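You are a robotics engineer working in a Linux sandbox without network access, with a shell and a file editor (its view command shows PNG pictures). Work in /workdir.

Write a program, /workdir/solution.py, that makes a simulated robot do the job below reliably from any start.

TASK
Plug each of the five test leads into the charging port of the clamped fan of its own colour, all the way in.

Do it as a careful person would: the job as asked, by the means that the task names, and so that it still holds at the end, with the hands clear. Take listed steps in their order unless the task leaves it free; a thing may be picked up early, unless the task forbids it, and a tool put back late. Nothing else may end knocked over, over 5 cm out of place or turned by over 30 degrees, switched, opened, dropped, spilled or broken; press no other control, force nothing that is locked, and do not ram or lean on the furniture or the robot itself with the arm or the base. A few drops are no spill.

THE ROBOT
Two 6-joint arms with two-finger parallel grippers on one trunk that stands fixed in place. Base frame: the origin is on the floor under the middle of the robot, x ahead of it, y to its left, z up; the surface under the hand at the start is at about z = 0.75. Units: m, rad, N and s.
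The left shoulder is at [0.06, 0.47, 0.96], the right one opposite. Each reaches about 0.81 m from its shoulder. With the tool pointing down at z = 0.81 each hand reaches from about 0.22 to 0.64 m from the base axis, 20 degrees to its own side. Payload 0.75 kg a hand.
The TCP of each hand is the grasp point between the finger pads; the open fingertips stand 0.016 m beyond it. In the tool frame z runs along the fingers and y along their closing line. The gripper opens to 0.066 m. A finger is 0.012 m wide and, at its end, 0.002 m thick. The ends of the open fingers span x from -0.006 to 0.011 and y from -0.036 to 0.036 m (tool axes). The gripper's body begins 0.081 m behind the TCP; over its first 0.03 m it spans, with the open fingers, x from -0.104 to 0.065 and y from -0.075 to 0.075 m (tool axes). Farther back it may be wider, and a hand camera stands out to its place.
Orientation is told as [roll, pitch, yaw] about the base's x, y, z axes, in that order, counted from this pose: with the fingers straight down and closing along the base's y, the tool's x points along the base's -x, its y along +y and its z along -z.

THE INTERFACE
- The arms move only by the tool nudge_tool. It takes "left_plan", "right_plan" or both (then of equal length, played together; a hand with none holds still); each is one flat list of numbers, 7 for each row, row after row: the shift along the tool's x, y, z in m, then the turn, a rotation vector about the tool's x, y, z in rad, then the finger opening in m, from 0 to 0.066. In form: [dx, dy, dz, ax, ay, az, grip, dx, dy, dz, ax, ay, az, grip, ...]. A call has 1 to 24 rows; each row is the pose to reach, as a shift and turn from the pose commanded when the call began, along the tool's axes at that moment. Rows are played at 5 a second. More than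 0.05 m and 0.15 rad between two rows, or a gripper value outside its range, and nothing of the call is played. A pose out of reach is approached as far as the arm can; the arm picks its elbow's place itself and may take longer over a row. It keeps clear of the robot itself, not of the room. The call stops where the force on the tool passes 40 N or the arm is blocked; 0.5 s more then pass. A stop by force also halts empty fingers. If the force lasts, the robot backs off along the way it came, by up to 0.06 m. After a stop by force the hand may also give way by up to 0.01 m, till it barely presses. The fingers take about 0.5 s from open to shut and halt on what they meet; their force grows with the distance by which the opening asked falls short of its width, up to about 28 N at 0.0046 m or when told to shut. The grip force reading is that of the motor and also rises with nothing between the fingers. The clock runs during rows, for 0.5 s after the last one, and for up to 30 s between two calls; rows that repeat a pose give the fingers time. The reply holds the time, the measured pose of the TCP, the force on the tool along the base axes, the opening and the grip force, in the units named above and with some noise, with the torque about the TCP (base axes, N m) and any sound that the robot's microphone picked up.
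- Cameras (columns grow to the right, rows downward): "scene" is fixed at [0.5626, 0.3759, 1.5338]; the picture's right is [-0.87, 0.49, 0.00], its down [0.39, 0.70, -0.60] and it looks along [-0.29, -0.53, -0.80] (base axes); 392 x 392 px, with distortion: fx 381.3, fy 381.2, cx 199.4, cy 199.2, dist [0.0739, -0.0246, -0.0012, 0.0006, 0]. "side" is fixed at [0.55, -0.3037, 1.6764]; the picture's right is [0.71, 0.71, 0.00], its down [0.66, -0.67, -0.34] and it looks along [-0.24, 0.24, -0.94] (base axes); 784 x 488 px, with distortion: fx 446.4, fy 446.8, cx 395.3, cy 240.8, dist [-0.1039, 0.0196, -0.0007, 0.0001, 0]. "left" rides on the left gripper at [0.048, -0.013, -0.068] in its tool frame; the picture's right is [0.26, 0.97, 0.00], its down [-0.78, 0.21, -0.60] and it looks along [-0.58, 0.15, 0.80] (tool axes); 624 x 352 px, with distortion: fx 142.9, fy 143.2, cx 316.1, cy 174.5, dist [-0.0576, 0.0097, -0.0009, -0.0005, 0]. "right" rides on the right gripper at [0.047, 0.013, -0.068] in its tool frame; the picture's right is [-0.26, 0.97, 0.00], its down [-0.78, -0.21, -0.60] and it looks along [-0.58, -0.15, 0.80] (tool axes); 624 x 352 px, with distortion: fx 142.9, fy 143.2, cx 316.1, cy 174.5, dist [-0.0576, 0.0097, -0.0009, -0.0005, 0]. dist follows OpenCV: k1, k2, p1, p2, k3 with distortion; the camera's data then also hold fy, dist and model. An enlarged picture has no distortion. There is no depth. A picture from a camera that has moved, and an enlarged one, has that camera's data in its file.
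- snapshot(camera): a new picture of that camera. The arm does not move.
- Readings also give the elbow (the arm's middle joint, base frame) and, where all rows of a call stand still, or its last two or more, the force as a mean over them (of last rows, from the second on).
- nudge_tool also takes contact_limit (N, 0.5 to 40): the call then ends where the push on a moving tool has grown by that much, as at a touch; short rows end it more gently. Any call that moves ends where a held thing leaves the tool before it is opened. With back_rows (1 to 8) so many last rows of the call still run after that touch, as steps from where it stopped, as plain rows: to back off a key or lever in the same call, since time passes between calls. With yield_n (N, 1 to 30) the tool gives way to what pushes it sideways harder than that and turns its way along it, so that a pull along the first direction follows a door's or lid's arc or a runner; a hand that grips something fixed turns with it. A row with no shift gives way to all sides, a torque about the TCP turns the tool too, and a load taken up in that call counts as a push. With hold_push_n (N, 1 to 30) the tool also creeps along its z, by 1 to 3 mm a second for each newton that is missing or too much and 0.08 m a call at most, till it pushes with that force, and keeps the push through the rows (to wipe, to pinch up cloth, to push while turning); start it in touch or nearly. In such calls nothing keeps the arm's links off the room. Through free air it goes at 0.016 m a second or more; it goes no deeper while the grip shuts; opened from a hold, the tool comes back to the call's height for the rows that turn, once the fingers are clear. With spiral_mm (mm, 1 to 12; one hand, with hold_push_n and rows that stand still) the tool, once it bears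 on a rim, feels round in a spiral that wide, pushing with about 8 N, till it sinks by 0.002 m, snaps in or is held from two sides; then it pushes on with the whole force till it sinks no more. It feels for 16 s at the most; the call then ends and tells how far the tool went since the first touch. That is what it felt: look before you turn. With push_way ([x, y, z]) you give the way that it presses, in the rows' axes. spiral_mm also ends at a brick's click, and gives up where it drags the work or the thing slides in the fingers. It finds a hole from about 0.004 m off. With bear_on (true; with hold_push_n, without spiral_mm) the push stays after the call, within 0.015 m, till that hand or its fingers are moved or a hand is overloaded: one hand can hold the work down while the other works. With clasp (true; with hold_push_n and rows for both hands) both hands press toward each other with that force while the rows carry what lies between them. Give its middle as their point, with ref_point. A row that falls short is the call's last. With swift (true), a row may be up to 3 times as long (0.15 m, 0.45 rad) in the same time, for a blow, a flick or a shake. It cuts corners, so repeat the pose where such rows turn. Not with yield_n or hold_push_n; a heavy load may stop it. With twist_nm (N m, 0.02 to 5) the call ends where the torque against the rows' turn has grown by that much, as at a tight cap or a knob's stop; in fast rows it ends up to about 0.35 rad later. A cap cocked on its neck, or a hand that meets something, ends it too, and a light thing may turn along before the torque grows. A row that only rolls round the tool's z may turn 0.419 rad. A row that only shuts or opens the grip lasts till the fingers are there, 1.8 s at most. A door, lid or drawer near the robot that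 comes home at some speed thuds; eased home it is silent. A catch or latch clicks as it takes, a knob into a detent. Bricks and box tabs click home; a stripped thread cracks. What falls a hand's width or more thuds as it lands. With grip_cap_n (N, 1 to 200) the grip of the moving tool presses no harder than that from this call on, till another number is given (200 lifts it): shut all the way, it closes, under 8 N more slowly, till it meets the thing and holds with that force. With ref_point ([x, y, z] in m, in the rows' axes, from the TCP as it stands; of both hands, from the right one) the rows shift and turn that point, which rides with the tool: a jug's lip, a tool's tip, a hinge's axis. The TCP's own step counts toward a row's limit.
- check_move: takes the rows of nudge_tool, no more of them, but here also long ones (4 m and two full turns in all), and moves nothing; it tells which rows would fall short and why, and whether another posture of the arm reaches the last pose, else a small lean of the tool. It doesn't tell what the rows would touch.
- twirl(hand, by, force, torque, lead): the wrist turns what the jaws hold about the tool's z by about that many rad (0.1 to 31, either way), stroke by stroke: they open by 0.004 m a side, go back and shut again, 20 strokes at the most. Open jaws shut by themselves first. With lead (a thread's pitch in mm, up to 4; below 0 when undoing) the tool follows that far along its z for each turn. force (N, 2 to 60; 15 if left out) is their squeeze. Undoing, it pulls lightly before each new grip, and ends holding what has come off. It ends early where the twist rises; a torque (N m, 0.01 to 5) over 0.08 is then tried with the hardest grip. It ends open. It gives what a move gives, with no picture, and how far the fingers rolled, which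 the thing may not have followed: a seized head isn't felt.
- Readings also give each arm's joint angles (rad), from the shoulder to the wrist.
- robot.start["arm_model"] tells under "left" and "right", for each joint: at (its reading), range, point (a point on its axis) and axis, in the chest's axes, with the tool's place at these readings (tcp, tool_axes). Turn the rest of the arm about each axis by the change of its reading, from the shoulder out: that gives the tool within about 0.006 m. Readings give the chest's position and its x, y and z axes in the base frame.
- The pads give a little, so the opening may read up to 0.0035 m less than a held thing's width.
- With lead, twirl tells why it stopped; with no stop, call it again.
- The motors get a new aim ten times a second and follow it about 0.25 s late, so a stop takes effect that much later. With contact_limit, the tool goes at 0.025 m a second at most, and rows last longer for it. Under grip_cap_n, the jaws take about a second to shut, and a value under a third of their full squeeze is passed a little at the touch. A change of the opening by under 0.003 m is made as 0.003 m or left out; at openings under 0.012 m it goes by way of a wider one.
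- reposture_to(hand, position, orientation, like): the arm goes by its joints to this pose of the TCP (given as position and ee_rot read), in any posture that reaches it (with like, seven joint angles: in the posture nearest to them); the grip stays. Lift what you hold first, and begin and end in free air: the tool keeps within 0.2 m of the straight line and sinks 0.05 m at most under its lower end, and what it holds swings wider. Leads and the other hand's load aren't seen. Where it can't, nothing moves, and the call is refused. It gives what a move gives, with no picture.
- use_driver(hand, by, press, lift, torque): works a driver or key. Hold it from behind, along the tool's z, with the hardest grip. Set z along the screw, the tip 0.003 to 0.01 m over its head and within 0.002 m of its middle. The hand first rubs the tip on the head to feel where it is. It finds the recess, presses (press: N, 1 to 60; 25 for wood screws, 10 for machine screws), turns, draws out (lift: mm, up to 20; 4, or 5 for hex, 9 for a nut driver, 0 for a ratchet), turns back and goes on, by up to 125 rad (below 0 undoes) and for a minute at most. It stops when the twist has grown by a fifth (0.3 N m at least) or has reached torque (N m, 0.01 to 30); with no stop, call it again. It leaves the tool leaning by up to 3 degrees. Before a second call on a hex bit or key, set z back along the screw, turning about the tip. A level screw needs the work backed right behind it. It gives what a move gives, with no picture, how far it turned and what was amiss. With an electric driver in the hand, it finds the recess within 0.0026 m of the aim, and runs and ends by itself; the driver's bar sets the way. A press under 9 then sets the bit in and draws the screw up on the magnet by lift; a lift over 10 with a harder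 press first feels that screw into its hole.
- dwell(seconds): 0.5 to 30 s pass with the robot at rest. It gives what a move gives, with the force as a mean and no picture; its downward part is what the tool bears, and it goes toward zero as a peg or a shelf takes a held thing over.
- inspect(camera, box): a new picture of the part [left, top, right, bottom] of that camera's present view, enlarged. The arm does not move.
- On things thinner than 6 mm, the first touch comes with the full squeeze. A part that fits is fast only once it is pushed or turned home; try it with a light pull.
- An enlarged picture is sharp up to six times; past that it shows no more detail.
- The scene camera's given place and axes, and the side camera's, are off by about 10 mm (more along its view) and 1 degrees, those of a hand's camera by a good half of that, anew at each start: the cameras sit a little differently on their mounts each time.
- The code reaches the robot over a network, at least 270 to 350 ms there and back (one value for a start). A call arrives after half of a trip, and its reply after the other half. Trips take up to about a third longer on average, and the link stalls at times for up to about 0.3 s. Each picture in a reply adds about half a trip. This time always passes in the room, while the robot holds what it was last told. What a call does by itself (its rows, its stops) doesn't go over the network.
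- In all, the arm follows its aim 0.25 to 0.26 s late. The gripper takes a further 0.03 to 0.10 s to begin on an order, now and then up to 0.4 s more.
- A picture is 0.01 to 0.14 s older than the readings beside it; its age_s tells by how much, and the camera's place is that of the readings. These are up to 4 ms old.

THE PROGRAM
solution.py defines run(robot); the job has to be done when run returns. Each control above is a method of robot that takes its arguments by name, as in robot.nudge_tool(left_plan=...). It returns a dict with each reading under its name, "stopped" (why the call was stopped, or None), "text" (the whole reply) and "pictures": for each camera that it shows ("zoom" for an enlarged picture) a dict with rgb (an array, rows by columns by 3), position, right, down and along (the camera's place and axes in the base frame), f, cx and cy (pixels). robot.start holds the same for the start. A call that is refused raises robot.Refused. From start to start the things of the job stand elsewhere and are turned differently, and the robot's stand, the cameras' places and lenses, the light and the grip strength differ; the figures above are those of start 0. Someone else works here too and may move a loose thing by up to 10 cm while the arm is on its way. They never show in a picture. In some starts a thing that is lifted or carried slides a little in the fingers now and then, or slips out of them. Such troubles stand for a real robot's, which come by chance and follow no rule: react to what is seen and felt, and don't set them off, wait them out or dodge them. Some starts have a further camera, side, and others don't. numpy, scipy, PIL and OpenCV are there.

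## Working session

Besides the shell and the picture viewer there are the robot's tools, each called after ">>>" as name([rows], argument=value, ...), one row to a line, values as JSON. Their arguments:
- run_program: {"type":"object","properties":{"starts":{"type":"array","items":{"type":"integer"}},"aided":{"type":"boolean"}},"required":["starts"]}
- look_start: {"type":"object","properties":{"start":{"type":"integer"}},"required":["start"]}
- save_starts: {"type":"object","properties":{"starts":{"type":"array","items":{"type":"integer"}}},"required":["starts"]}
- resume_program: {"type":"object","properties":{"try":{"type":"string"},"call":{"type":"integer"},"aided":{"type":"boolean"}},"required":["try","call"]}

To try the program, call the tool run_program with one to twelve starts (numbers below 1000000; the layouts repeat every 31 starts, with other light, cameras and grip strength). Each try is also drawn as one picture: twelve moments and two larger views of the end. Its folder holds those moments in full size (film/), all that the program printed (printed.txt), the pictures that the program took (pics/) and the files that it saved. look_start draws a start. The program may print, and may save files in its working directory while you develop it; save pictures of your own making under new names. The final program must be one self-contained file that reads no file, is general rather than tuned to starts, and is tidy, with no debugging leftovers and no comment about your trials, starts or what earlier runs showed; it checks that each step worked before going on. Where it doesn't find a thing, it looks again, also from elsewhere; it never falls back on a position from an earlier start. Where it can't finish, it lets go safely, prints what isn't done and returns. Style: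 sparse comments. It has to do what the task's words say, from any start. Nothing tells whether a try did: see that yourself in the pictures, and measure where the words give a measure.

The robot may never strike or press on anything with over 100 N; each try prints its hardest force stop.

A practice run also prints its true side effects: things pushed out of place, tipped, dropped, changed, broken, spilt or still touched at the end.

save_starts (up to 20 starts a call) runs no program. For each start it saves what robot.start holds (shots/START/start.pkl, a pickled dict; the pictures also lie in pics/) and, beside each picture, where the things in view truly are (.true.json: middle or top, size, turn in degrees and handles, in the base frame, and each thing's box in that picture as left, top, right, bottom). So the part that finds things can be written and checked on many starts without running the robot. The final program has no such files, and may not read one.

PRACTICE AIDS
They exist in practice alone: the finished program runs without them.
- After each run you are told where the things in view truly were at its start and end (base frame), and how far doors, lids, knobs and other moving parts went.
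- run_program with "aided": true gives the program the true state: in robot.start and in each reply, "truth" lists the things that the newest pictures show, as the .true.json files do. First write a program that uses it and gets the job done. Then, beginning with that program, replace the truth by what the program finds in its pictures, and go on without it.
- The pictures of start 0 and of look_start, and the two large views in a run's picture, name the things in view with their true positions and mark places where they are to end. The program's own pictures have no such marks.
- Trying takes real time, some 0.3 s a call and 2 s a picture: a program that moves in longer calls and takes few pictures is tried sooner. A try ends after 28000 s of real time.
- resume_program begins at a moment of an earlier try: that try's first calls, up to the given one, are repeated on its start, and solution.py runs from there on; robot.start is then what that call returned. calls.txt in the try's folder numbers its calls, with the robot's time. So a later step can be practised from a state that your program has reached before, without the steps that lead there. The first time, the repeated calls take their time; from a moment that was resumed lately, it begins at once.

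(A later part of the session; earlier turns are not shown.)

```bash
cd /workdir && cp old/solution_056.py solution.py && ./brief.sh 057 | cut -c1-330
```

```text
== 057_start501
F[(1.0)] left 9/9 F[(1.0)] right 8/8 
64:yellow r0.35 mv L0.98 P(2,0,1 w11.2) H0.8 
86:blue r0.35 in L0.93 P(-0,-0,1 w11.2) H0.86 H0.91 OK(8.2,-0.6,-0.4) Sbl0.87/0.8 
127:white r0.35 in L0.95 P(0,1,1 w11.2) H0.75 H0.83 OK(6.9,-0.2,0.1) Swh0.9/0.1 
167:pink l0.35 mv L0.89 P(1,-1,2 w11.2) H0.81 
191:black l0.35 in L0.96 P(0,-1,1 w11.2) H0.9 H0.86 OK(9.1,0.2,0.4) Sbl0.88/1.3 
232:pink l0.35 in L0.94 P(0,1,0 w11.2) H0.78 H0.86 OK(8.4,0.1,0.7) Spi0.89/1.4 
271:yellow r0.65 in L0.93 P(-0,1,1 w11.2) H0.92 H0.99 OK(5.8,-0.3,0.6) Sye0.93/0.9 Spi0.88/1.1 Sbl0.89/1.5 Sye0.94/0.7 Swh0.91/0.2 Sbl0.91/1.1
== 057_start539
F[(1.0)] 
  9 FIXTURE MISSED None left 8/8 F[(0.99)] right 8/8 
65:yellow r0.35 mv L0.9 P(0,1,1 w11.1) H0.64 
87:blue r0.35 in L0.94 P(0,1,2 w11.1) H0.84 H0.89 OK(7.4,-0.8,0.7) Sbl0.93/0.3 
128:white r0.35 in L0.94 P(-0,-0,1 w11.1) H0.76 H0.84 OK(7.0,-0.5,-0.0) Swh0.91/0.0 
167:pink r0.65 mv L0.99 P(0,0,1 w11.1) H0.92 
189:black l0.35 in L0.92 P(1,1,1 w11.1) H0.82 H0.76 OK(7.5,0.2,-0.2) Sbl0.88/0.8 
226:pink l0.45 in L0.96 P(0,-1,1 w11.1) H0.68 H0.87 OK(7.0,0.1,0.4) Spi0.92/0.3 
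264:yellow r0.35 in L0.86 P(0,-1,0 w11.4) H0.87 H0.88 OK(7.3,-0.7,-0.3) Sye0.96/0.2 Sbl0.88/0.5 Swh0.93/0.1 Sye0.9/0.7 Sbl0.83/0.3 Spi0.91/0.3
== 057_start540
F[(1.0), (0.96)] left 7/7 F[(1.0)] right 7/7 
66:yellow r0.35 mv L0.95 P(-1,0,1 w11.2) H0.92 
89:blue r0.35 in L0.95 P(2,0,1 w11.2) H0.85 H0.89 OK(8.0,-0.2,-0.7) Sbl0.91/0.8 
127:white l0.55 in L0.0 L0.0 
139:white r0.35 in L0.96 P(-0,-0,1 w11.2) H0.81 H0.83 OK(7.5,-0.1,0.3) Swh0.91/0.8 
179:pink l0.35 mv L0.94 P(0,0,1 w11.2) H0.83 
202:black l0.35 in L0.95 P(-0,-0,1 w11.2) H0.9 H0.91 OK(7.5,0.8,-0.2) Sbl0.8/0.9 
241:pink l0.35 in L0.96 P(1,-1,1 w11.2) H0.84 H0.85 OK(7.3,0.3,-0.1) Spi0.89/0.6 
278:yellow r0.65 in sightFalse[-0.30.] L0.83 P(-1,0,1 w11.2) H0.88 H0.91 OK(6.5,-0.1,0.1) Sye0.89/0.3 Spi0.9/0.4 Sbl0.8/0.7 Sye0.89/0.4 Swh0.91/0.3 Sbl0.89/0.3
== 057_start548
F[(1.0)] left 8/8 F[(1.0)] right 7/7 
61:yellow r0.35 mv L0.95 P(-0,-0,1 w11.3) H0.91 
83:blue r0.35 in L0.93 P(-0,1,1 w11.3) H0.93 H0.95 OK(7.6,-0.3,-0.1) Sbl0.92/0.7 
121:white r0.35 in sightFalse[-0.30.6] L0.98 P(-1,-1,0 w11.3) H0.88 H0.86 OK(7.0,-0.3,0.0) Swh0.91/0.3 
157:pink l0.35 mv L0.97 P(-0,-0,1 w11.3) H0.85 
181:black l0.35 in L0.97 P(1,-0,2 w11.3) H0.9 H0.85 OK(8.0,0.4,-0.4) Sbl0.85/0.5 
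217:pink l0.35 in sightFalse[0.8-0.9] L0.95 P(-1,0,1 w11.3) H0.83 H0.86 OK(6.8,0.5,0.2) Spi0.91/0.4 
257:yellow r0.65 in L0.99 P(-0,2,1 w11.6) H0.92 H0.96 OK(6.5,-0.6,0.3) Sye0.93/1.2 Spi0.88/0.3 Sbl0.86/0.5 Sye0.93/0.8 Swh0.89/0.2 Sbl0.86/0.5
== 057_start553
F[(1.0)] left 8/8 F[(1.0)] right 8/8 
62:yellow r0.35 mv L0.93 P(-0,1,1 w11.3) H0.86 
85:blue r0.35 in L0.95 P(1,0,1 w11.3) H0.8 H0.85 OK(7.3,-0.2,0.1) Sbl0.88/0.2 
123:white r0.55 in L0.98 P(2,2,1 w11.3) H0.74 H0.89 OK(7.3,-0.2,-0.1) Swh0.92/0.4 
162:pink l0.35 mv L0.96 P(-0,1,1 w11.3) H0.78 
186:black l0.35 in sightFalse[-0.4-0.3] L0.91 P(-1,-1,1 w11.3) H0.86 H0.81 OK(8.1,0.4,-0.3) Sbl0.79/0.3 
224:pink l0.35 in L0.98 P(0,0,0 w11.3) H0.79 H0.83 OK(6.9,0.0,0.2) Spi0.88/0.0 
263:yellow r0.65 in L0.9 P(-0,1,1 w11.3) H0.93 H0.91 OK(7.3,-0.5,-0.3) Sye0.87/0.2 Spi0.89/0.2 Sbl0.85/0.3 Sye0.93/0.2 Swh0.92/0.3 Sbl0.89/0.3
== 057_start563
F[(0.99)] left 8/8 F[(1.0)] right 8/8 
62:yellow r0.35 mv L0.96 P(-0,-0,0 w11.0) H0.88 
84:blue r0.35 in L0.92 P(-0,1,2 w11.0) H0.85 H0.9 OK(8.3,-0.5,-0.3) Sbl0.89/0.7 
123:white r0.35 in L0.97 P(0,2,2 w11.0) H0.79 H0.87 OK(6.7,-0.0,0.4) Swh0.9/0.1 
163:pink l0.35 mv L0.93 P(1,1,1 w11.4) H0.81 
187:black l0.35 in L0.97 P(0,-0,2 w11.0) H0.93 H0.89 OK(8.0,0.4,-0.1) Sbl0.93/0.5 
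226:pink l0.35 in L0.95 P(1,-0,2 w11.4) H0.81 H0.86 OK(7.9,0.3,-0.2) Spi0.9/0.6 
265:yellow r0.65 in sightFalse[0.1-0.8] L0.91 P(-0,-1,1 w11.4) H0.88 H0.85 
  284 TROUBLE yellow the plug sits badly in the fingers 
296:yellow r0.65 in L0.94 P(-1,-1,1 w12.9) P(1,3,4 w11.0) H0.8 H0.94 
  321 TROUBLE yellow the plug sits badly in the fingers 
333:yellow r0.65 in L0.94 
339:yellow r0.55 in 
  344 ! travel right hand out of reach, approached as far as the arm can: row 4 (row 4: joint 6 at its end (1 is at 
 
  345 ! travel right hand out of reach, approached as far as the arm can: row 1 (row 1: joint 6 at its end (1 is at 
 
  346 ! travel right hand out of reach, approached as far as the arm can: row 1 (row 1: joint 6 at its end (1 is at 
 
  347 ! travel right hand out of reach, approached as far as the arm can: row 1 (row 1: joint 6 at its end (1 is at 
 L0.93 
  349 ! grasp right hand out of reach, approached as far as the arm can: row 2 (row 2: joint 6 at its end (1 is at t
 
  350 ! grasp right hand out of reach, approached as far as the arm can: row 1 (row 1: joint 6 at its end (1 is at t
 
  351 ! grasp right hand out of reach, approached as far as the arm can: row 1 (row 1: joint 6 at its end (1 is at t
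 
  352 ! grasp right hand out of reach, approached as far as the arm can: row 1 (row 1: joint 6 at its end (1 is at t
 
  353 ! grasp right hand out of reach, approached as far as the arm can: row 1 (row 1: joint 6 at its end (1 is at t
 
  354 ! steer right hand out of reach, approached as far as the arm can: row 2 (row 2: joint 6 at its end (1 is at t
 
  355 ! steer right hand out of reach, approached as far as the arm can: row 1 (row 1: joint 6 at its end (1 is at t
 
  356 ! steer right hand out of reach, approached as far as the arm can: row 1 (row 1: joint 6 at its end (1 is at t
 
  357 ! steer right hand out of reach, approached as far as the arm can: row 1 (row 1: joint 6 at its end (1 is at t
 
  358 ! steer right hand out of reach, approached as far as the arm can: row 1 (row 1: joint 6 at its end (1 is at t
 
  359 ! steer right hand out of reach, approached as far as the arm can: row 1 (row 1: joint 6 at its end (1 is at t
 
  360 ! steer right hand out of reach, approached as far as the arm can: row 1 (row 1: joint 6 at its end (1 is at t
 
  360 TROUBLE yellow the hand was stopped 
363:yellow r0.65 in L0.9 
369:yellow r0.55 in sightFalse[-0.60.9] 
  374 ! travel right hand out of reach, approached as far as the arm can: row 4 (row 4: joint 6 at its end (1 is at 
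 
  375 ! travel right hand out of reach, approached as far as the arm can: row 1 (row 1: joint 6 at its end (1 is at 
 
  376 ! travel right hand out of reach, approached as far as the arm can: row 1 (row 1: joint 6 at its end (1 is at 
 
  377 ! travel right hand out of reach, approached as far as the arm can: row 1 (row 1: joint 6 at its end (1 is at 
 L0.93 
  379 ! grasp right hand out of reach, approached as far as the arm can: row 2 (row 2: joint 6 at its end (1 is at t
 
  380 ! grasp right hand out of reach, approached as far as the arm can: row 1 (row 1: joint 6 at its end (1 is at t
 
  381 ! grasp right hand out of reach, approached as far as the arm can: row 1 (row 1: joint 6 at its end (1 is at t
 
  382 ! grasp right hand out of reach, approached as far as the arm can: row 1 (row 1: joint 6 at its end (1 is at t
 
  383 ! grasp right hand out of reach, approached as far as the arm can: row 1 (row 1: joint 6 at its end (1 is at t
 
  384 ! steer right hand out of reach, approached as far as the arm can: row 3 (row 3: joint 6 at its end (1 is at t
 
  385 ! steer right hand out of reach, approached as far as the arm can: row 1 (row 1: joint 6 at its end (1 is at t
 
  386 ! steer right hand out of reach, approached as far as the arm can: row 1 (row 1: joint 6 at its end (1 is at t
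 
  387 ! steer right hand out of reach, approached as far as the arm can: row 1 (row 1: joint 6 at its end (1 is at t
 
  388 ! steer right hand out of reach, approached as far as the arm can: row 1 (row 1: joint 6 at its end (1 is at t
 
  389 ! steer right hand out of reach, approached as far as the arm can: row 1 (row 1: joint 6 at its end (1 is at t
 
  389 TROUBLE yellow the hand was stopped 
392:yellow r0.65 in sightFalse[0.8-0.] L0.92 P(-0,1,2 w13.3) P(-0,2,4 w11.4) H0.53 H0.61 
  416 TROUBLE yellow the plug sits badly in the fingers 
428:yellow r0.65 in L0.94 P(-0,-1,2 w13.3) P(1,2,4 w13.3) 
  451 TROUBLE yellow the fingers did not close on the plug 
454:yellow r0.65 in L0.85 
460:yellow r0.65 in 
  465 ! travel right hand out of reach, approached as far as the arm can: row 1 (row 1: joint 6 at its end (1 is at 
 
  466 ! travel right hand out of reach, approached as far as the arm can: row 1 (row 1: joint 6 at its end (1 is at 
 
  467 ! travel right hand out of reach, approached as far as the arm can: row 1 (row 1: joint 6 at its end (1 is at 
 
  468 ! travel right hand out of reach, approached as far as the arm can: row 1 (row 1: joint 6 at its end (1 is at 
 
  469 ! travel right hand out of reach, approached as far as the arm can: row 1 (row 1: joint 6 at its end (1 is at 
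 
  470 ! travel right hand out of reach, approached as far as the arm can: row 1 (row 1: joint 6 at its end (1 is at 
 
  471 ! travel right hand out of reach, approached as far as the arm can: row 1 (row 1: joint 6 at its end (1 is at 
 
  472 ! travel right hand out of reach, approached as far as the arm can: row 1 (row 1: joint 6 at its end (1 is at 
 L0.92 
  474 ! grasp right hand out of reach, approached as far as the arm can: row 2 (row 2: joint 6 at its end (1 is at t
 
  475 ! grasp right hand out of reach, approached as far as the arm can: row 1 (row 1: joint 6 at its end (1 is at t
 
  476 ! grasp right hand out of reach, approached as far as the arm can: row 1 (row 1: joint 6 at its end (1 is at t
 
  477 ! grasp right hand out of reach, approached as far as the arm can: row 1 (row 1: joint 6 at its end (1 is at t
 
  478 ! grasp right hand out of reach, approached as far as the arm can: row 1 (row 1: joint 6 at its end (1 is at t
 
  479 ! grasp right hand out of reach, approached as far as the arm can: row 1 (row 1: joint 6 at its end (1 is at t
 
  480 ! grasp right hand out of reach, approached as far as the arm can: row 1 (row 1: joint 6 at its end (1 is at t
 
  481 ! grasp right hand out of reach, approached as far as the arm can: row 1 (row 1: joint 6 at its end (1 is at t
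 
  482 ! grasp right hand out of reach, approached as far as the arm can: row 1 (row 1: joint 6 at its end (1 is at t
 
  483 ! grasp right hand out of reach, approached as far as the arm can: row 1 (row 1: joint 6 at its end (1 is at t
 
  484 ! grasp right hand out of reach, approached as far as the arm can: row 1 (row 1: joint 6 at its end (1 is at t
 
  485 ! grasp right hand out of reach, approached as far as the arm can: row 1 (row 1: joint 6 at its end (1 is at t
 
  486 ! steer right hand out of reach, approached as far as the arm can: row 2 (row 2: joint 6 at its end (1 is at t
 
  487 ! steer right hand out of reach, approached as far as the arm can: row 1 (row 1: joint 6 at its end (1 is at t
 
  488 ! steer right hand out of reach, approached as far as the arm can: row 1 (row 1: joint 6 at its end (1 is at t
 
  489 ! steer right hand out of reach, approached as far as the arm can: row 1 (row 1: joint 6 at its end (1 is at t
 
  490 ! steer right hand out of reach, approached as far as the arm can: row 1 (row 1: joint 6 at its end (1 is at t
 
  491 ! steer right hand out of reach, approached as far as the arm can: row 1 (row 1: joint 6 at its end (1 is at t
 
  492 ! steer right hand out of reach, approached as far as the arm can: row 1 (row 1: joint 6 at its end (1 is at t
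 
  493 ! steer right hand out of reach, approached as far as the arm can: row 1 (row 1: joint 6 at its end (1 is at t
 
  494 ! steer right hand out of reach, approached as far as the arm can: row 1 (row 1: joint 6 at its end (1 is at t
 
  495 ! steer right hand out of reach, approached as far as the arm can: row 1 (row 1: joint 6 at its end (1 is at t
 
  496 ! steer right hand out of reach, approached as far as the arm can: row 1 (row 1: joint 6 at its end (1 is at t
 
  497 ! steer right hand out of reach, approached as far as the arm can: row 1 (row 1: joint 6 at its end (1 is at t
 
  498 ! steer right hand out of reach, approached as far as the arm can: row 1 (row 1: joint 6 at its end (1 is at t
 
  499 ! steer right hand out of reach, approached as far as the arm can: row 1 (row 1: joint 6 at its end (1 is at t
 
  500 ! steer right hand out of reach, approached as far as the arm can: row 1 (row 1: joint 6 at its end (1 is at t
 
  501 ! steer right hand out of reach, approached as far as the arm can: row 1 (row 1: joint 6 at its end (1 is at t
 
  501 TROUBLE yellow the hand was stopped 
504:yellow r0.65 in sightFalse[0.6-0.9] L0.84 
510:yellow r0.65 in sightFalse[0.2-0.4] 
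  514 ! travel right hand out of reach, approached as far as the arm can: row 11 (row 11: joint 6 at its end (1 is a
 
  515 ! travel right hand out of reach, approached as far as the arm can: row 1 (row 1: joint 6 at its end (1 is at 
 
  516 ! travel right hand out of reach, approached as far as the arm can: row 1 (row 1: joint 6 at its end (1 is at 
 
  517 ! travel right hand out of reach, approached as far as the arm can: row 1 (row 1: joint 6 at its end (1 is at 
 
  518 ! travel right hand out of reach, approached as far as the arm can: row 1 (row 1: joint 6 at its end (1 is at 
 
  519 ! travel right hand out of reach, approached as far as the arm can: row 1 (row 1: joint 6 at its end (1 is at 
 
  520 ! travel right hand out of reach, approached as far as the arm can: row 1 (row 1: joint 6 at its end (1 is at 
 
  521 ! travel right hand out of reach, approached as far as the arm can: row 1 (row 1: joint 6 at its end (1 is at 
 L0.86 
  523 ! grasp right hand out of reach, approached as far as the arm can: row 2 (row 2: joint 6 at its end (1 is at t
 
  524 ! grasp right hand out of reach, approached as far as the arm can: row 1 (row 1: joint 6 at its end (1 is at t
 
  525 ! grasp right hand out of reach, approached as far as the arm can: row 1 (row 1: joint 6 at its end (1 is at t
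 
  526 ! grasp right hand out of reach, approached as far as the arm can: row 1 (row 1: joint 6 at its end (1 is at t
 
  527 ! grasp right hand out of reach, approached as far as the arm can: row 1 (row 1: joint 6 at its end (1 is at t
 
  528 ! grasp right hand out of reach, approached as far as the arm can: row 1 (row 1: joint 6 at its end (1 is at t
 
  529 ! grasp right hand out of reach, approached as far as the arm can: row 1 (row 1: joint 6 at its end (1 is at t
 
  530 ! grasp right hand out of reach, approached as far as the arm can: row 1 (row 1: joint 6 at its end (1 is at t
 
  531 ! grasp right hand out of reach, approached as far as the arm can: row 1 (row 1: joint 6 at its end (1 is at t
 
  532 ! grasp right hand out of reach, approached as far as the arm can: row 1 (row 1: joint 6 at its end (1 is at t
 
  533 ! steer right hand out of reach, approached as far as the arm can: row 2 (row 2: joint 6 at its end (1 is at t
 
  534 ! steer right hand out of reach, approached as far as the arm can: row 1 (row 1: joint 6 at its end (1 is at t
 
  535 ! steer right hand out of reach, approached as far as the arm can: row 1 (row 1: joint 6 at its end (1 is at t
 
  536 ! steer right hand out of reach, approached as far as the arm can: row 1 (row 1: joint 6 at its end (1 is at t
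 
  537 ! steer right hand out of reach, approached as far as the arm can: row 1 (row 1: joint 6 at its end (1 is at t
 
  538 ! steer right hand out of reach, approached as far as the arm can: row 1 (row 1: joint 6 at its end (1 is at t
 
  539 ! steer right hand out of reach, approached as far as the arm can: row 1 (row 1: joint 6 at its end (1 is at t
 
  540 ! steer right hand out of reach, approached as far as the arm can: row 1 (row 1: joint 6 at its end (1 is at t
 
  541 ! steer right hand out of reach, approached as far as the arm can: row 1 (row 1: joint 6 at its end (1 is at t
 
  542 ! steer right hand out of reach, approached as far as the arm can: row 1 (row 1: joint 6 at its end (1 is at t
 
  543 ! steer right hand out of reach, approached as far as the arm can: row 1 (row 1: joint 6 at its end (1 is at t
 
  544 ! steer right hand out of reach, approached as far as the arm can: row 1 (row 1: joint 6 at its end (1 is at t
 
  545 ! steer right hand out of reach, approached as far as the arm can: row 1 (row 1: joint 6 at its end (1 is at t
 
  546 ! steer right hand out of reach, approached as far as the arm can: row 1 (row 1: joint 6 at its end (1 is at t
 
  546 TROUBLE yellow the hand was stopped 
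549:yellow r0.65 in L0.85 
555:yellow r0.65 in 
  560 ! travel right hand out of reach, approached as far as the arm can: row 1 (row 1: joint 6 at its end (1 is at 
 
  561 ! travel right hand out of reach, approached as far as the arm can: row 1 (row 1: joint 6 at its end (1 is at 
 
  562 ! travel right hand out of reach, approached as far as the arm can: row 1 (row 1: joint 6 at its end (1 is at 
 
  563 ! travel right hand out of reach, approached as far as the arm can: row 1 (row 1: joint 6 at its end (1 is at 
 
  564 ! travel right hand out of reach, approached as far as the arm can: row 1 (row 1: joint 6 at its end (1 is at 
 
  565 ! travel right hand out of reach, approached as far as the arm can: row 1 (row 1: joint 6 at its end (1 is at 
 
  566 ! travel right hand out of reach, approached as far as the arm can: row 1 (row 1: joint 6 at its end (1 is at 
 
  567 ! travel right hand out of reach, approached as far as the arm can: row 1 (row 1: joint 6 at its end (1 is at 
 L0.9 
  569 ! grasp right hand out of reach, approached as far as the arm can: row 2 (row 2: joint 6 at its end (1 is at t
 
  570 ! grasp right hand out of reach, approached as far as the arm can: row 1 (row 1: joint 6 at its end (1 is at t
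 
  571 ! grasp right hand out of reach, approached as far as the arm can: row 1 (row 1: joint 6 at its end (1 is at t
 
  572 ! grasp right hand out of reach, approached as far as the arm can: row 1 (row 1: joint 6 at its end (1 is at t
 
  573 ! grasp right hand out of reach, approached as far as the arm can: row 1 (row 1: joint 6 at its end (1 is at t
 
  574 ! grasp right hand out of reach, approached as far as the arm can: row 1 (row 1: joint 6 at its end (1 is at t
 
  575 ! grasp right hand out of reach, approached as far as the arm can: row 1 (row 1: joint 6 at its end (1 is at t
 
  576 ! grasp right hand out of reach, approached as far as the arm can: row 1 (row 1: joint 6 at its end (1 is at t
 
  577 ! grasp right hand out of reach, approached as far as the arm can: row 1 (row 1: joint 6 at its end (1 is at t
 
  578 ! grasp right hand out of reach, approached as far as the arm can: row 1 (row 1: joint 6 at its end (1 is at t
 
  579 ! grasp right hand out of reach, approached as far as the arm can: row 1 (row 1: joint 6 at its end (1 is at t
 
  580 ! steer right hand out of reach, approached as far as the arm can: row 2 (row 2: joint 6 at its end (1 is at t
 
  581 ! steer right hand out of reach, approached as far as the arm can: row 1 (row 1: joint 6 at its end (1 is at t
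 
  582 ! steer right hand out of reach, approached as far as the arm can: row 1 (row 1: joint 6 at its end (1 is at t
 
  583 ! steer right hand out of reach, approached as far as the arm can: row 1 (row 1: joint 6 at its end (1 is at t
 
  584 ! steer right hand out of reach, approached as far as the arm can: row 1 (row 1: joint 6 at its end (1 is at t
 
  585 ! steer right hand out of reach, approached as far as the arm can: row 1 (row 1: joint 6 at its end (1 is at t
 
  586 ! steer right hand out of reach, approached as far as the arm can: row 1 (row 1: joint 6 at its end (1 is at t
 
  587 ! steer right hand out of reach, approached as far as the arm can: row 1 (row 1: joint 6 at its end (1 is at t
 
  588 ! steer right hand out of reach, approached as far as the arm can: row 1 (row 1: joint 6 at its end (1 is at t
 
  589 ! steer right hand out of reach, approached as far as the arm can: row 1 (row 1: joint 6 at its end (1 is at t
 
  590 ! steer right hand out of reach, approached as far as the arm can: row 1 (row 1: joint 6 at its end (1 is at t
 
  591 ! steer right hand out of reach, approached as far as the arm can: row 1 (row 1: joint 6 at its end (1 is at t
 
  592 ! steer right hand out of reach, approached as far as the arm can: row 1 (row 1: joint 6 at its end (1 is at t
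 
  593 ! steer right hand out of reach, approached as far as the arm can: row 1 (row 1: joint 6 at its end (1 is at t
 
  594 ! steer right hand out of reach, approached as far as the arm can: row 1 (row 1: joint 6 at its end (1 is at t
 
  594 TROUBLE yellow the hand was stopped Sbl0.89/0.4 Swh0.92/0.0 Sbl0.8/0.4 Spi0.88/0.7
== 057_start579
F[(0.94)] left 8/8 F[(1.0)] right 8/8 
63:yellow r0.35 mv L0.92 P(0,1,1 w11.2) H0.81 
85:blue r0.35 in L0.92 P(0,2,2 w11.2) H0.9 H0.87 OK(7.5,-0.3,-0.1) Sbl0.86/0.6 
122:white r0.35 in L0.91 P(-0,2,1 w11.2) H0.77 H0.8 OK(7.4,-0.1,0.4) Swh0.88/0.0 
160:pink l0.35 mv L0.93 P(-0,-1,0 w11.2) H0.78 
183:black l0.35 in L0.9 P(1,-1,2 w11.2) H0.9 H0.83 OK(8.0,0.4,0.0) Sbl0.86/1.3 
221:pink l0.35 in L0.95 P(-0,1,1 w11.2) H0.84 H0.89 OK(7.1,0.3,-0.0) Spi0.92/0.4 
261:yellow r0.65 in L0.83 P(0,2,1 w11.2) H0.92 H0.99 OK(6.4,-0.1,-1.1) Sye0.88/0.6 Spi0.93/0.4 Sbl0.96/0.8 Sye0.89/0.9 Swh0.87/0.2 Sbl0.82/0.5
== 057_start594
F[(0.95)] left 8/8 F[(1.0)] right 7/7 
62:yellow r0.35 mv L0.98 P(0,-0,1 w11.2) H0.89 
84:blue r0.35 in L0.93 P(1,1,2 w11.2) H0.89 H0.92 OK(8.1,-0.2,0.0) Sbl0.93/1.0 
124:white r0.45 in L0.93 P(0,1,2 w11.2) H0.88 H0.89 OK(7.2,-0.5,0.2) Swh0.92/0.3 
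164:pink l0.35 mv L0.97 
168:pink l0.35 mv L0.91 P(-0,0,1 w11.2) H0.72 
190:black l0.35 in L0.9 P(-0,-1,1 w11.2) H0.85 H0.83 OK(8.4,0.7,2.4) Sbl0.85/1.1 
229:pink l0.35 in L0.91 P(-1,0,1 w11.2) H0.79 H0.83 OK(7.6,0.5,0.4) Spi0.9/0.7 
267:yellow r0.65 in L0.84 P(-0,0,0 w11.2) H0.8 H0.92 OK(6.8,-0.4,0.3) Sye0.92/0.5 Spi0.89/0.6 Sbl0.83/0.9 Sye0.91/0.3 Swh0.9/0.1 Sbl0.86/0.6
```

```bash
cd /workdir && grep -n "TAKE" runs/057_start563/full.txt; head -5 runs/057_start563/full.txt; awk -F'[][]' '$2>=268 && $2<=440' runs/057_start563/full.txt | cut -c1-220
```

```text
12:[62] TAKE yellow right pitch 0.35 to [ -37.5 -223.   -62.2]
26:[84] TAKE blue right pitch 0.35 to [   6.5 -160.     0. ]
57:[123] TAKE white right pitch 0.35 to [  6.5 -80.    0. ]
89:[163] TAKE pink left pitch 0.35 to [-37.5  17.  -62.2]
104:[187] TAKE black left pitch 0.35 to [ 6.5 80.   0. ]
135:[226] TAKE pink left pitch 0.35 to [  6.5 160.    0. ]
166:[265] TAKE yellow right pitch 0.65 to [6.5 0.  0. ]
183:[296] TAKE yellow right pitch 0.65 to [6.5 0.  0. ]
205:[333] TAKE yellow right pitch 0.65 to [6.5 0.  0. ]
209:[339] TAKE yellow right pitch 0.55 to [6.5 0.  0. ]
231:[363] TAKE yellow right pitch 0.65 to [6.5 0.  0. ]
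235:[369] TAKE yellow right pitch 0.55 to [6.5 0.  0. ]
256:[392] TAKE yellow right pitch 0.65 to [6.5 0.  0. ]
277:[428] TAKE yellow right pitch 0.65 to [6.5 0.  0. ]
294:[454] TAKE yellow right pitch 0.65 to [6.5 0.  0. ]
298:[460] TAKE yellow right pitch 0.65 to [6.5 0.  0. ]
340:[504] TAKE yellow right pitch 0.65 to [6.5 0.  0. ]
344:[510] TAKE yellow right pitch 0.65 to [6.5 0.  0. ]
382:[549] TAKE yellow right pitch 0.65 to [6.5 0.  0. ]
386:[555] TAKE yellow right pitch 0.65 to [6.5 0.  0. ]
[7] fingers [np.float64(0.99)] [  0.7   3.6 -15.6  -1.   10.9  -4. ]
[29] left blue white yellow black pink 8 8 [  2.2   3.7  -1.8 -26.2 -26.6  27.8] [461.8  54.3 816.5  12.4]
[38] fingers [np.float64(1.0)] [ 0.5 -1.3  0.5  7.1  3.6  3.7]
[60] right blue white yellow black pink 8 8 [  1.6   3.    0.6  -9.9 -10.8  33.4] [457.   48.4 816.5  -8.6]
[62] anchors [3 0 1 2 4] [1.43 1.43 1.4  0.93 0.67]
[269] sight False [ 0.1 -0.8]
[272] lying 0.91 [ -48.6 -223.    -0.2] [ 0.   -0.   -0.37]
[274]   0.0 [-8.1  3.5 11.1] [ 3. -2.  3. -6.  5.  2.]
[275]   0.0 [-6.8  3.   8.7] [ 1. -2.  2. -3.  5.  1.]
[276]   0.0 [-4.7  1.6  5.6] [-0. -3.  2. -3.  2.  1.]
[277]   0.0 [-2.   0.9  2.3] [-1. -5.  4. -2. -0.  0.]
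[278]   0.0 [-0.4  1.   0.7] [-1. -5.  5. -3.  1. -1.]
[279] pick [-0.  -0.7  0.6] 0.0114
[281] held 0.88 [ -0.8  -0.5   0.9  -8.3 -29.4 -13.7] 0.0114
[284] held 0.85 [   1.1    0.4    0.6    7.9 -113.6   13.2] 0.011
[284] TROUBLE yellow the plug sits badly in the fingers
[288]   0.0 [-0.2 -0.1  7.9] [  2.  -4.   3. -17.   1.  14.]
[289]   0.0 [1.1 2.2 5.4] [  2.  -3.   3. -12.   5.  11.]
[290]   0.0 [0.6 0.6 2.2] [ 1. -3.  4. -8.  4.  7.]
[296]   seen yellow 1.0 [ -60.  -217.5] 0.2
[296] plan yellow
[296] TAKE yellow right pitch 0.65 to [6.5 0.  0. ]
[299] sight True [-0.4 -0.2]
[302] lying 0.94 [ -55.  -213.4    3.1] [0.62 0.   0.09]
[304]   0.0 [-8.1 -2.3 12.3] [-1. -3.  4. -7.  3. -1.]
[305]   0.0 [-6.5 -2.3  9. ] [  0.  -3.   6. -14.   6.   8.]
[306]   0.0 [-2.9  0.2  7.1] [ 1. -3.  8. -5.  5. -0.]
[307]   0.0 [-3.8 -1.   2.4] [ 0. -4.  7. -5.  6.  1.]
[308]   0.0 [-1.8 -0.9  0.8] [ 0. -4.  5. -1.  7. -3.]
[309] pick [-1.  -1.3  0.9] 0.0129
[312]   0.0 [-0.9  0.9 11. ] [ 2. -4.  7. -4.  1. -0.]
[313]   0.0 [-0.9  2.1  8. ] [ 2. -2.  6.  3.  5. -8.]
[314]   0.0 [-1.1 -1.3  1.9] [ 2. -3.  6. -8.  6.  0.]
[315]   0.0 [0.4 0.8 3.7] [ 2. -4.  7. -5.  7.  1.]
[316] pick [1.1 3.2 4.1] 0.011
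[318] held 0.8 [  1.9   0.2  -0.8  31.5 -24.4   9.6] 0.011
[321] held 0.94 [-0.3  0.   0.3 22.  -3.5 -0.7] 0.011
[321] TROUBLE yellow the plug sits badly in the fingers
[325]   0.0 [-0.6  0.   7.5] [ 1. -4.  7. -8.  2.  8.]
[326]   0.0 [-0.2  0.1  3.2] [ 0. -5.  7. -6.  2.  4.]
[327]   0.0 [0.3 0.5 2.2] [ 0. -5.  8. -6.  1.  2.]
[333]   seen yellow 1.0 [ -61.5 -219. ] 0.2
[333] plan yellow
[333] TAKE yellow right pitch 0.65 to [6.5 0.  0. ]
[336] sight True [ 0.5 -0. ]
[339] lying 0.94 [ -56.8 -214.7    3.3] [0.66 0.01 0.13]
[339] plan yellow
[339] TAKE yellow right pitch 0.55 to [6.5 0.  0. ]
[342] sight True [0.6 1.6]
[344]    ! travel right hand out of reach, approached as far as the arm can: row 4 (row 4: joint 6 at its end (1 is at the shoulder); short by 0.019 m and 0.017 rad)
[345]    ! travel right hand out of reach, approached as far as the arm can: row 1 (row 1: joint 6 at its end (1 is at the shoulder); short by 0.031 m and 0.017 rad)
[346]    ! travel right hand out of reach, approached as far as the arm can: row 1 (row 1: joint 6 at its end (1 is at the shoulder); short by 0.013 m and 0.017 rad)
[347]    ! travel right hand out of reach, approached as far as the arm can: row 1 (row 1: joint 6 at its end (1 is at the shoulder); short by 0.033 m and 0.035 rad)
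[348] lying 0.93 [ -57.2 -214.8    4. ] [0.65 0.02 0.12]
[349]    ! grasp right hand out of reach, approached as far as the arm can: row 2 (row 2: joint 6 at its end (1 is at the shoulder); short by 0.009 m and 0.017 rad)
[350]    ! grasp right hand out of reach, approached as far as the arm can: row 1 (row 1: joint 6 at its end (1 is at the shoulder); short by 0.01 m and 0.017 rad)
[351]    ! grasp right hand out of reach, approached as far as the arm can: row 1 (row 1: joint 6 at its end (1 is at the shoulder); short by 0.014 m and 0.035 rad)
[352]    ! grasp right hand out of reach, approached as far as the arm can: row 1 (row 1: joint 6 at its end (1 is at the shoulder); short by 0.019 m and 0.035 rad)
[353]    ! grasp right hand out of reach, approached as far as the arm can: row 1 (row 1: joint 6 at its end (1 is at the shoulder); short by 0.023 m and 0.035 rad)
[354]    ! steer right hand out of reach, approached as far as the arm can: row 2 (row 2: joint 6 at its end (1 is at the shoulder); short by 0.005 m and 0.017 rad)
[355]    ! steer right hand out of reach, approached as far as the arm can: row 1 (row 1: joint 6 at its end (1 is at the shoulder); short by 0.007 m and 0.017 rad)
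[356]    ! steer right hand out of reach, approached as far as the arm can: row 1 (row 1: joint 6 at its end (1 is at the shoulder); short by 0.009 m and 0.017 rad)
[357]    ! steer right hand out of reach, approached as far as the arm can: row 1 (row 1: joint 6 at its end (1 is at the shoulder); short by 0.011 m and 0.035 rad)
[358]    ! steer right hand out of reach, approached as far as the arm can: row 1 (row 1: joint 6 at its end (1 is at the shoulder); short by 0.013 m and 0.035 rad)
[359]    ! steer right hand out of reach, approached as far as the arm can: row 1 (row 1: joint 6 at its end (1 is at the shoulder); short by 0.016 m and 0.035 rad)
[360]    ! steer right hand out of reach, approached as far as the arm can: row 1 (row 1: joint 6 at its end (1 is at the shoulder); short by 0.013 m and 0.035 rad)
[360] TROUBLE yellow the hand was stopped
[363]   seen yellow 1.0 [ -61.5 -217.5] 0.0
[363] plan yellow
[363] TAKE yellow right pitch 0.65 to [6.5 0.  0. ]
[366] sight True [-0.5 -0.6]
[369] lying 0.9 [ -58.  -215.9    2.8] [0.65 0.01 0.12]
[369] plan yellow
[369] TAKE yellow right pitch 0.55 to [6.5 0.  0. ]
[372] sight False [-0.6  0.9]
[374]    ! travel right hand out of reach, approached as far as the arm can: row 4 (row 4: joint 6 at its end (1 is at the shoulder); short by 0.019 m and 0.017 rad)
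[375]    ! travel right hand out of reach, approached as far as the arm can: row 1 (row 1: joint 6 at its end (1 is at the shoulder); short by 0.029 m and 0.017 rad)
[376]    ! travel right hand out of reach, approached as far as the arm can: row 1 (row 1: joint 6 at its end (1 is at the shoulder); short by 0.013 m and 0.017 rad)
[377]    ! travel right hand out of reach, approached as far as the arm can: row 1 (row 1: joint 6 at its end (1 is at the shoulder); short by 0.032 m and 0.035 rad)
[378] lying 0.93 [ -57.4 -215.     3.6] [0.64 0.02 0.13]
[379]    ! grasp right hand out of reach, approached as far as the arm can: row 2 (row 2: joint 6 at its end (1 is at the shoulder); short by 0.008 m and 0.017 rad)
[380]    ! grasp right hand out of reach, approached as far as the arm can: row 1 (row 1: joint 6 at its end (1 is at the shoulder); short by 0.009 m and 0.017 rad)
[381]    ! grasp right hand out of reach, approached as far as the arm can: row 1 (row 1: joint 6 at its end (1 is at the shoulder); short by 0.014 m and 0.035 rad)
[382]    ! grasp right hand out of reach, approached as far as the arm can: row 1 (row 1: joint 6 at its end (1 is at the shoulder); short by 0.018 m and 0.035 rad)
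[383]    ! grasp right hand out of reach, approached as far as the arm can: row 1 (row 1: joint 6 at its end (1 is at the shoulder); short by 0.021 m and 0.035 rad)
[384]    ! steer right hand out of reach, approached as far as the arm can: row 3 (row 3: joint 6 at its end (1 is at the shoulder); short by 0.006 m and 0.017 rad)
[385]    ! steer right hand out of reach, approached as far as the arm can: row 1 (row 1: joint 6 at its end (1 is at the shoulder); short by 0.007 m and 0.017 rad)
[386]    ! steer right hand out of reach, approached as far as the arm can: row 1 (row 1: joint 6 at its end (1 is at the shoulder); short by 0.009 m and 0.017 rad)
[387]    ! steer right hand out of reach, approached as far as the arm can: row 1 (row 1: joint 6 at its end (1 is at the shoulder); short by 0.011 m and 0.035 rad)
[388]    ! steer right hand out of reach, approached as far as the arm can: row 1 (row 1: joint 6 at its end (1 is at the shoulder); short by 0.013 m and 0.035 rad)
[389]    ! steer right hand out of reach, approached as far as the arm can: row 1 (row 1: joint 6 at its end (1 is at the shoulder); short by 0.012 m and 0.035 rad)
[389] TROUBLE yellow the hand was stopped
[392]   seen yellow 1.0 [ -61.5 -217.5] 0.0
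[392] plan yellow
[392] TAKE yellow right pitch 0.65 to [6.5 0.  0. ]
[395] sight False [ 0.8 -0. ]
[398] lying 0.92 [ -58.3 -215.7    2.8] [0.65 0.01 0.13]
[400]   0.0 [-7.3 -2.9 13.3] [  5. -11.   7.  19.  -4. -14.]
[401]   0.0 [-6.8 -2.8  9.3] [  5. -11.   6.  20.  -2. -15.]
[402]   0.0 [-4.1 -2.3  6.2] [  6. -11.   5.  19.  -2. -12.]
[403]   0.0 [-3.1 -1.1  2.9] [  5. -11.   3.  34.  -1. -26.]
[404]   0.0 [-0.6  0.1  1.8] [  4. -11.   4.  36.  -3. -30.]
[405] pick [-0.  1.  2.] 0.0133
[408]   0.0 [ 0.1  0.6 11.6] [  1. -13.   7.  36.  -9. -33.]
[409]   0.0 [0.2 1.1 8.1] [  2. -12.   7.  45.  -6. -39.]
[410]   0.0 [-1.  -0.1  3.4] [  2. -11.   6.  45.  -3. -38.]
[411] pick [-0.5  1.7  3.8] 0.0114
[413] held 0.53 [ 0.4  0.6 -1.1 20.9 18.7  8.6] 0.0114
[416] held 0.61 [-0.4  0.1  0.2 34.  -0.6  0.9] 0.0114
[416] TROUBLE yellow the plug sits badly in the fingers
[420]   0.0 [1.1 0.5 8.4] [  4. -13.   5.  16.  -6. -14.]
[421]   0.0 [1.1 1.3 4.5] [  4. -13.   6.  19.  -4. -16.]
[422]   0.0 [-0.5 -0.1  1.5] [  4. -13.   6.  16.  -5. -14.]
[428]   seen yellow 1.0 [ -58.5 -217.5] 0.2
[428] plan yellow
[428] TAKE yellow right pitch 0.65 to [6.5 0.  0. ]
[431] sight True [ 0.3 -0.8]
[434] lying 0.94 [ -55.4 -214.3    2.6] [0.69 0.01 0.13]
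[436]   0.0 [-7.7 -1.9 13.3] [  2. -13.   4.  23. -10. -17.]
[437]   0.0 [-5.8 -2.3 10.7] [  3. -12.   2.  42.  -7. -34.]
[438]   0.0 [-4.1 -1.3  6.8] [  4. -11.   3.  31.  -5. -26.]
[439]   0.0 [-1.6 -0.1  3.8] [  4. -12.   6.  22.  -4. -17.]
[440]   0.0 [-0.8 -0.8  1.7] [  5. -11.   5.  21.  -4. -15.]
```

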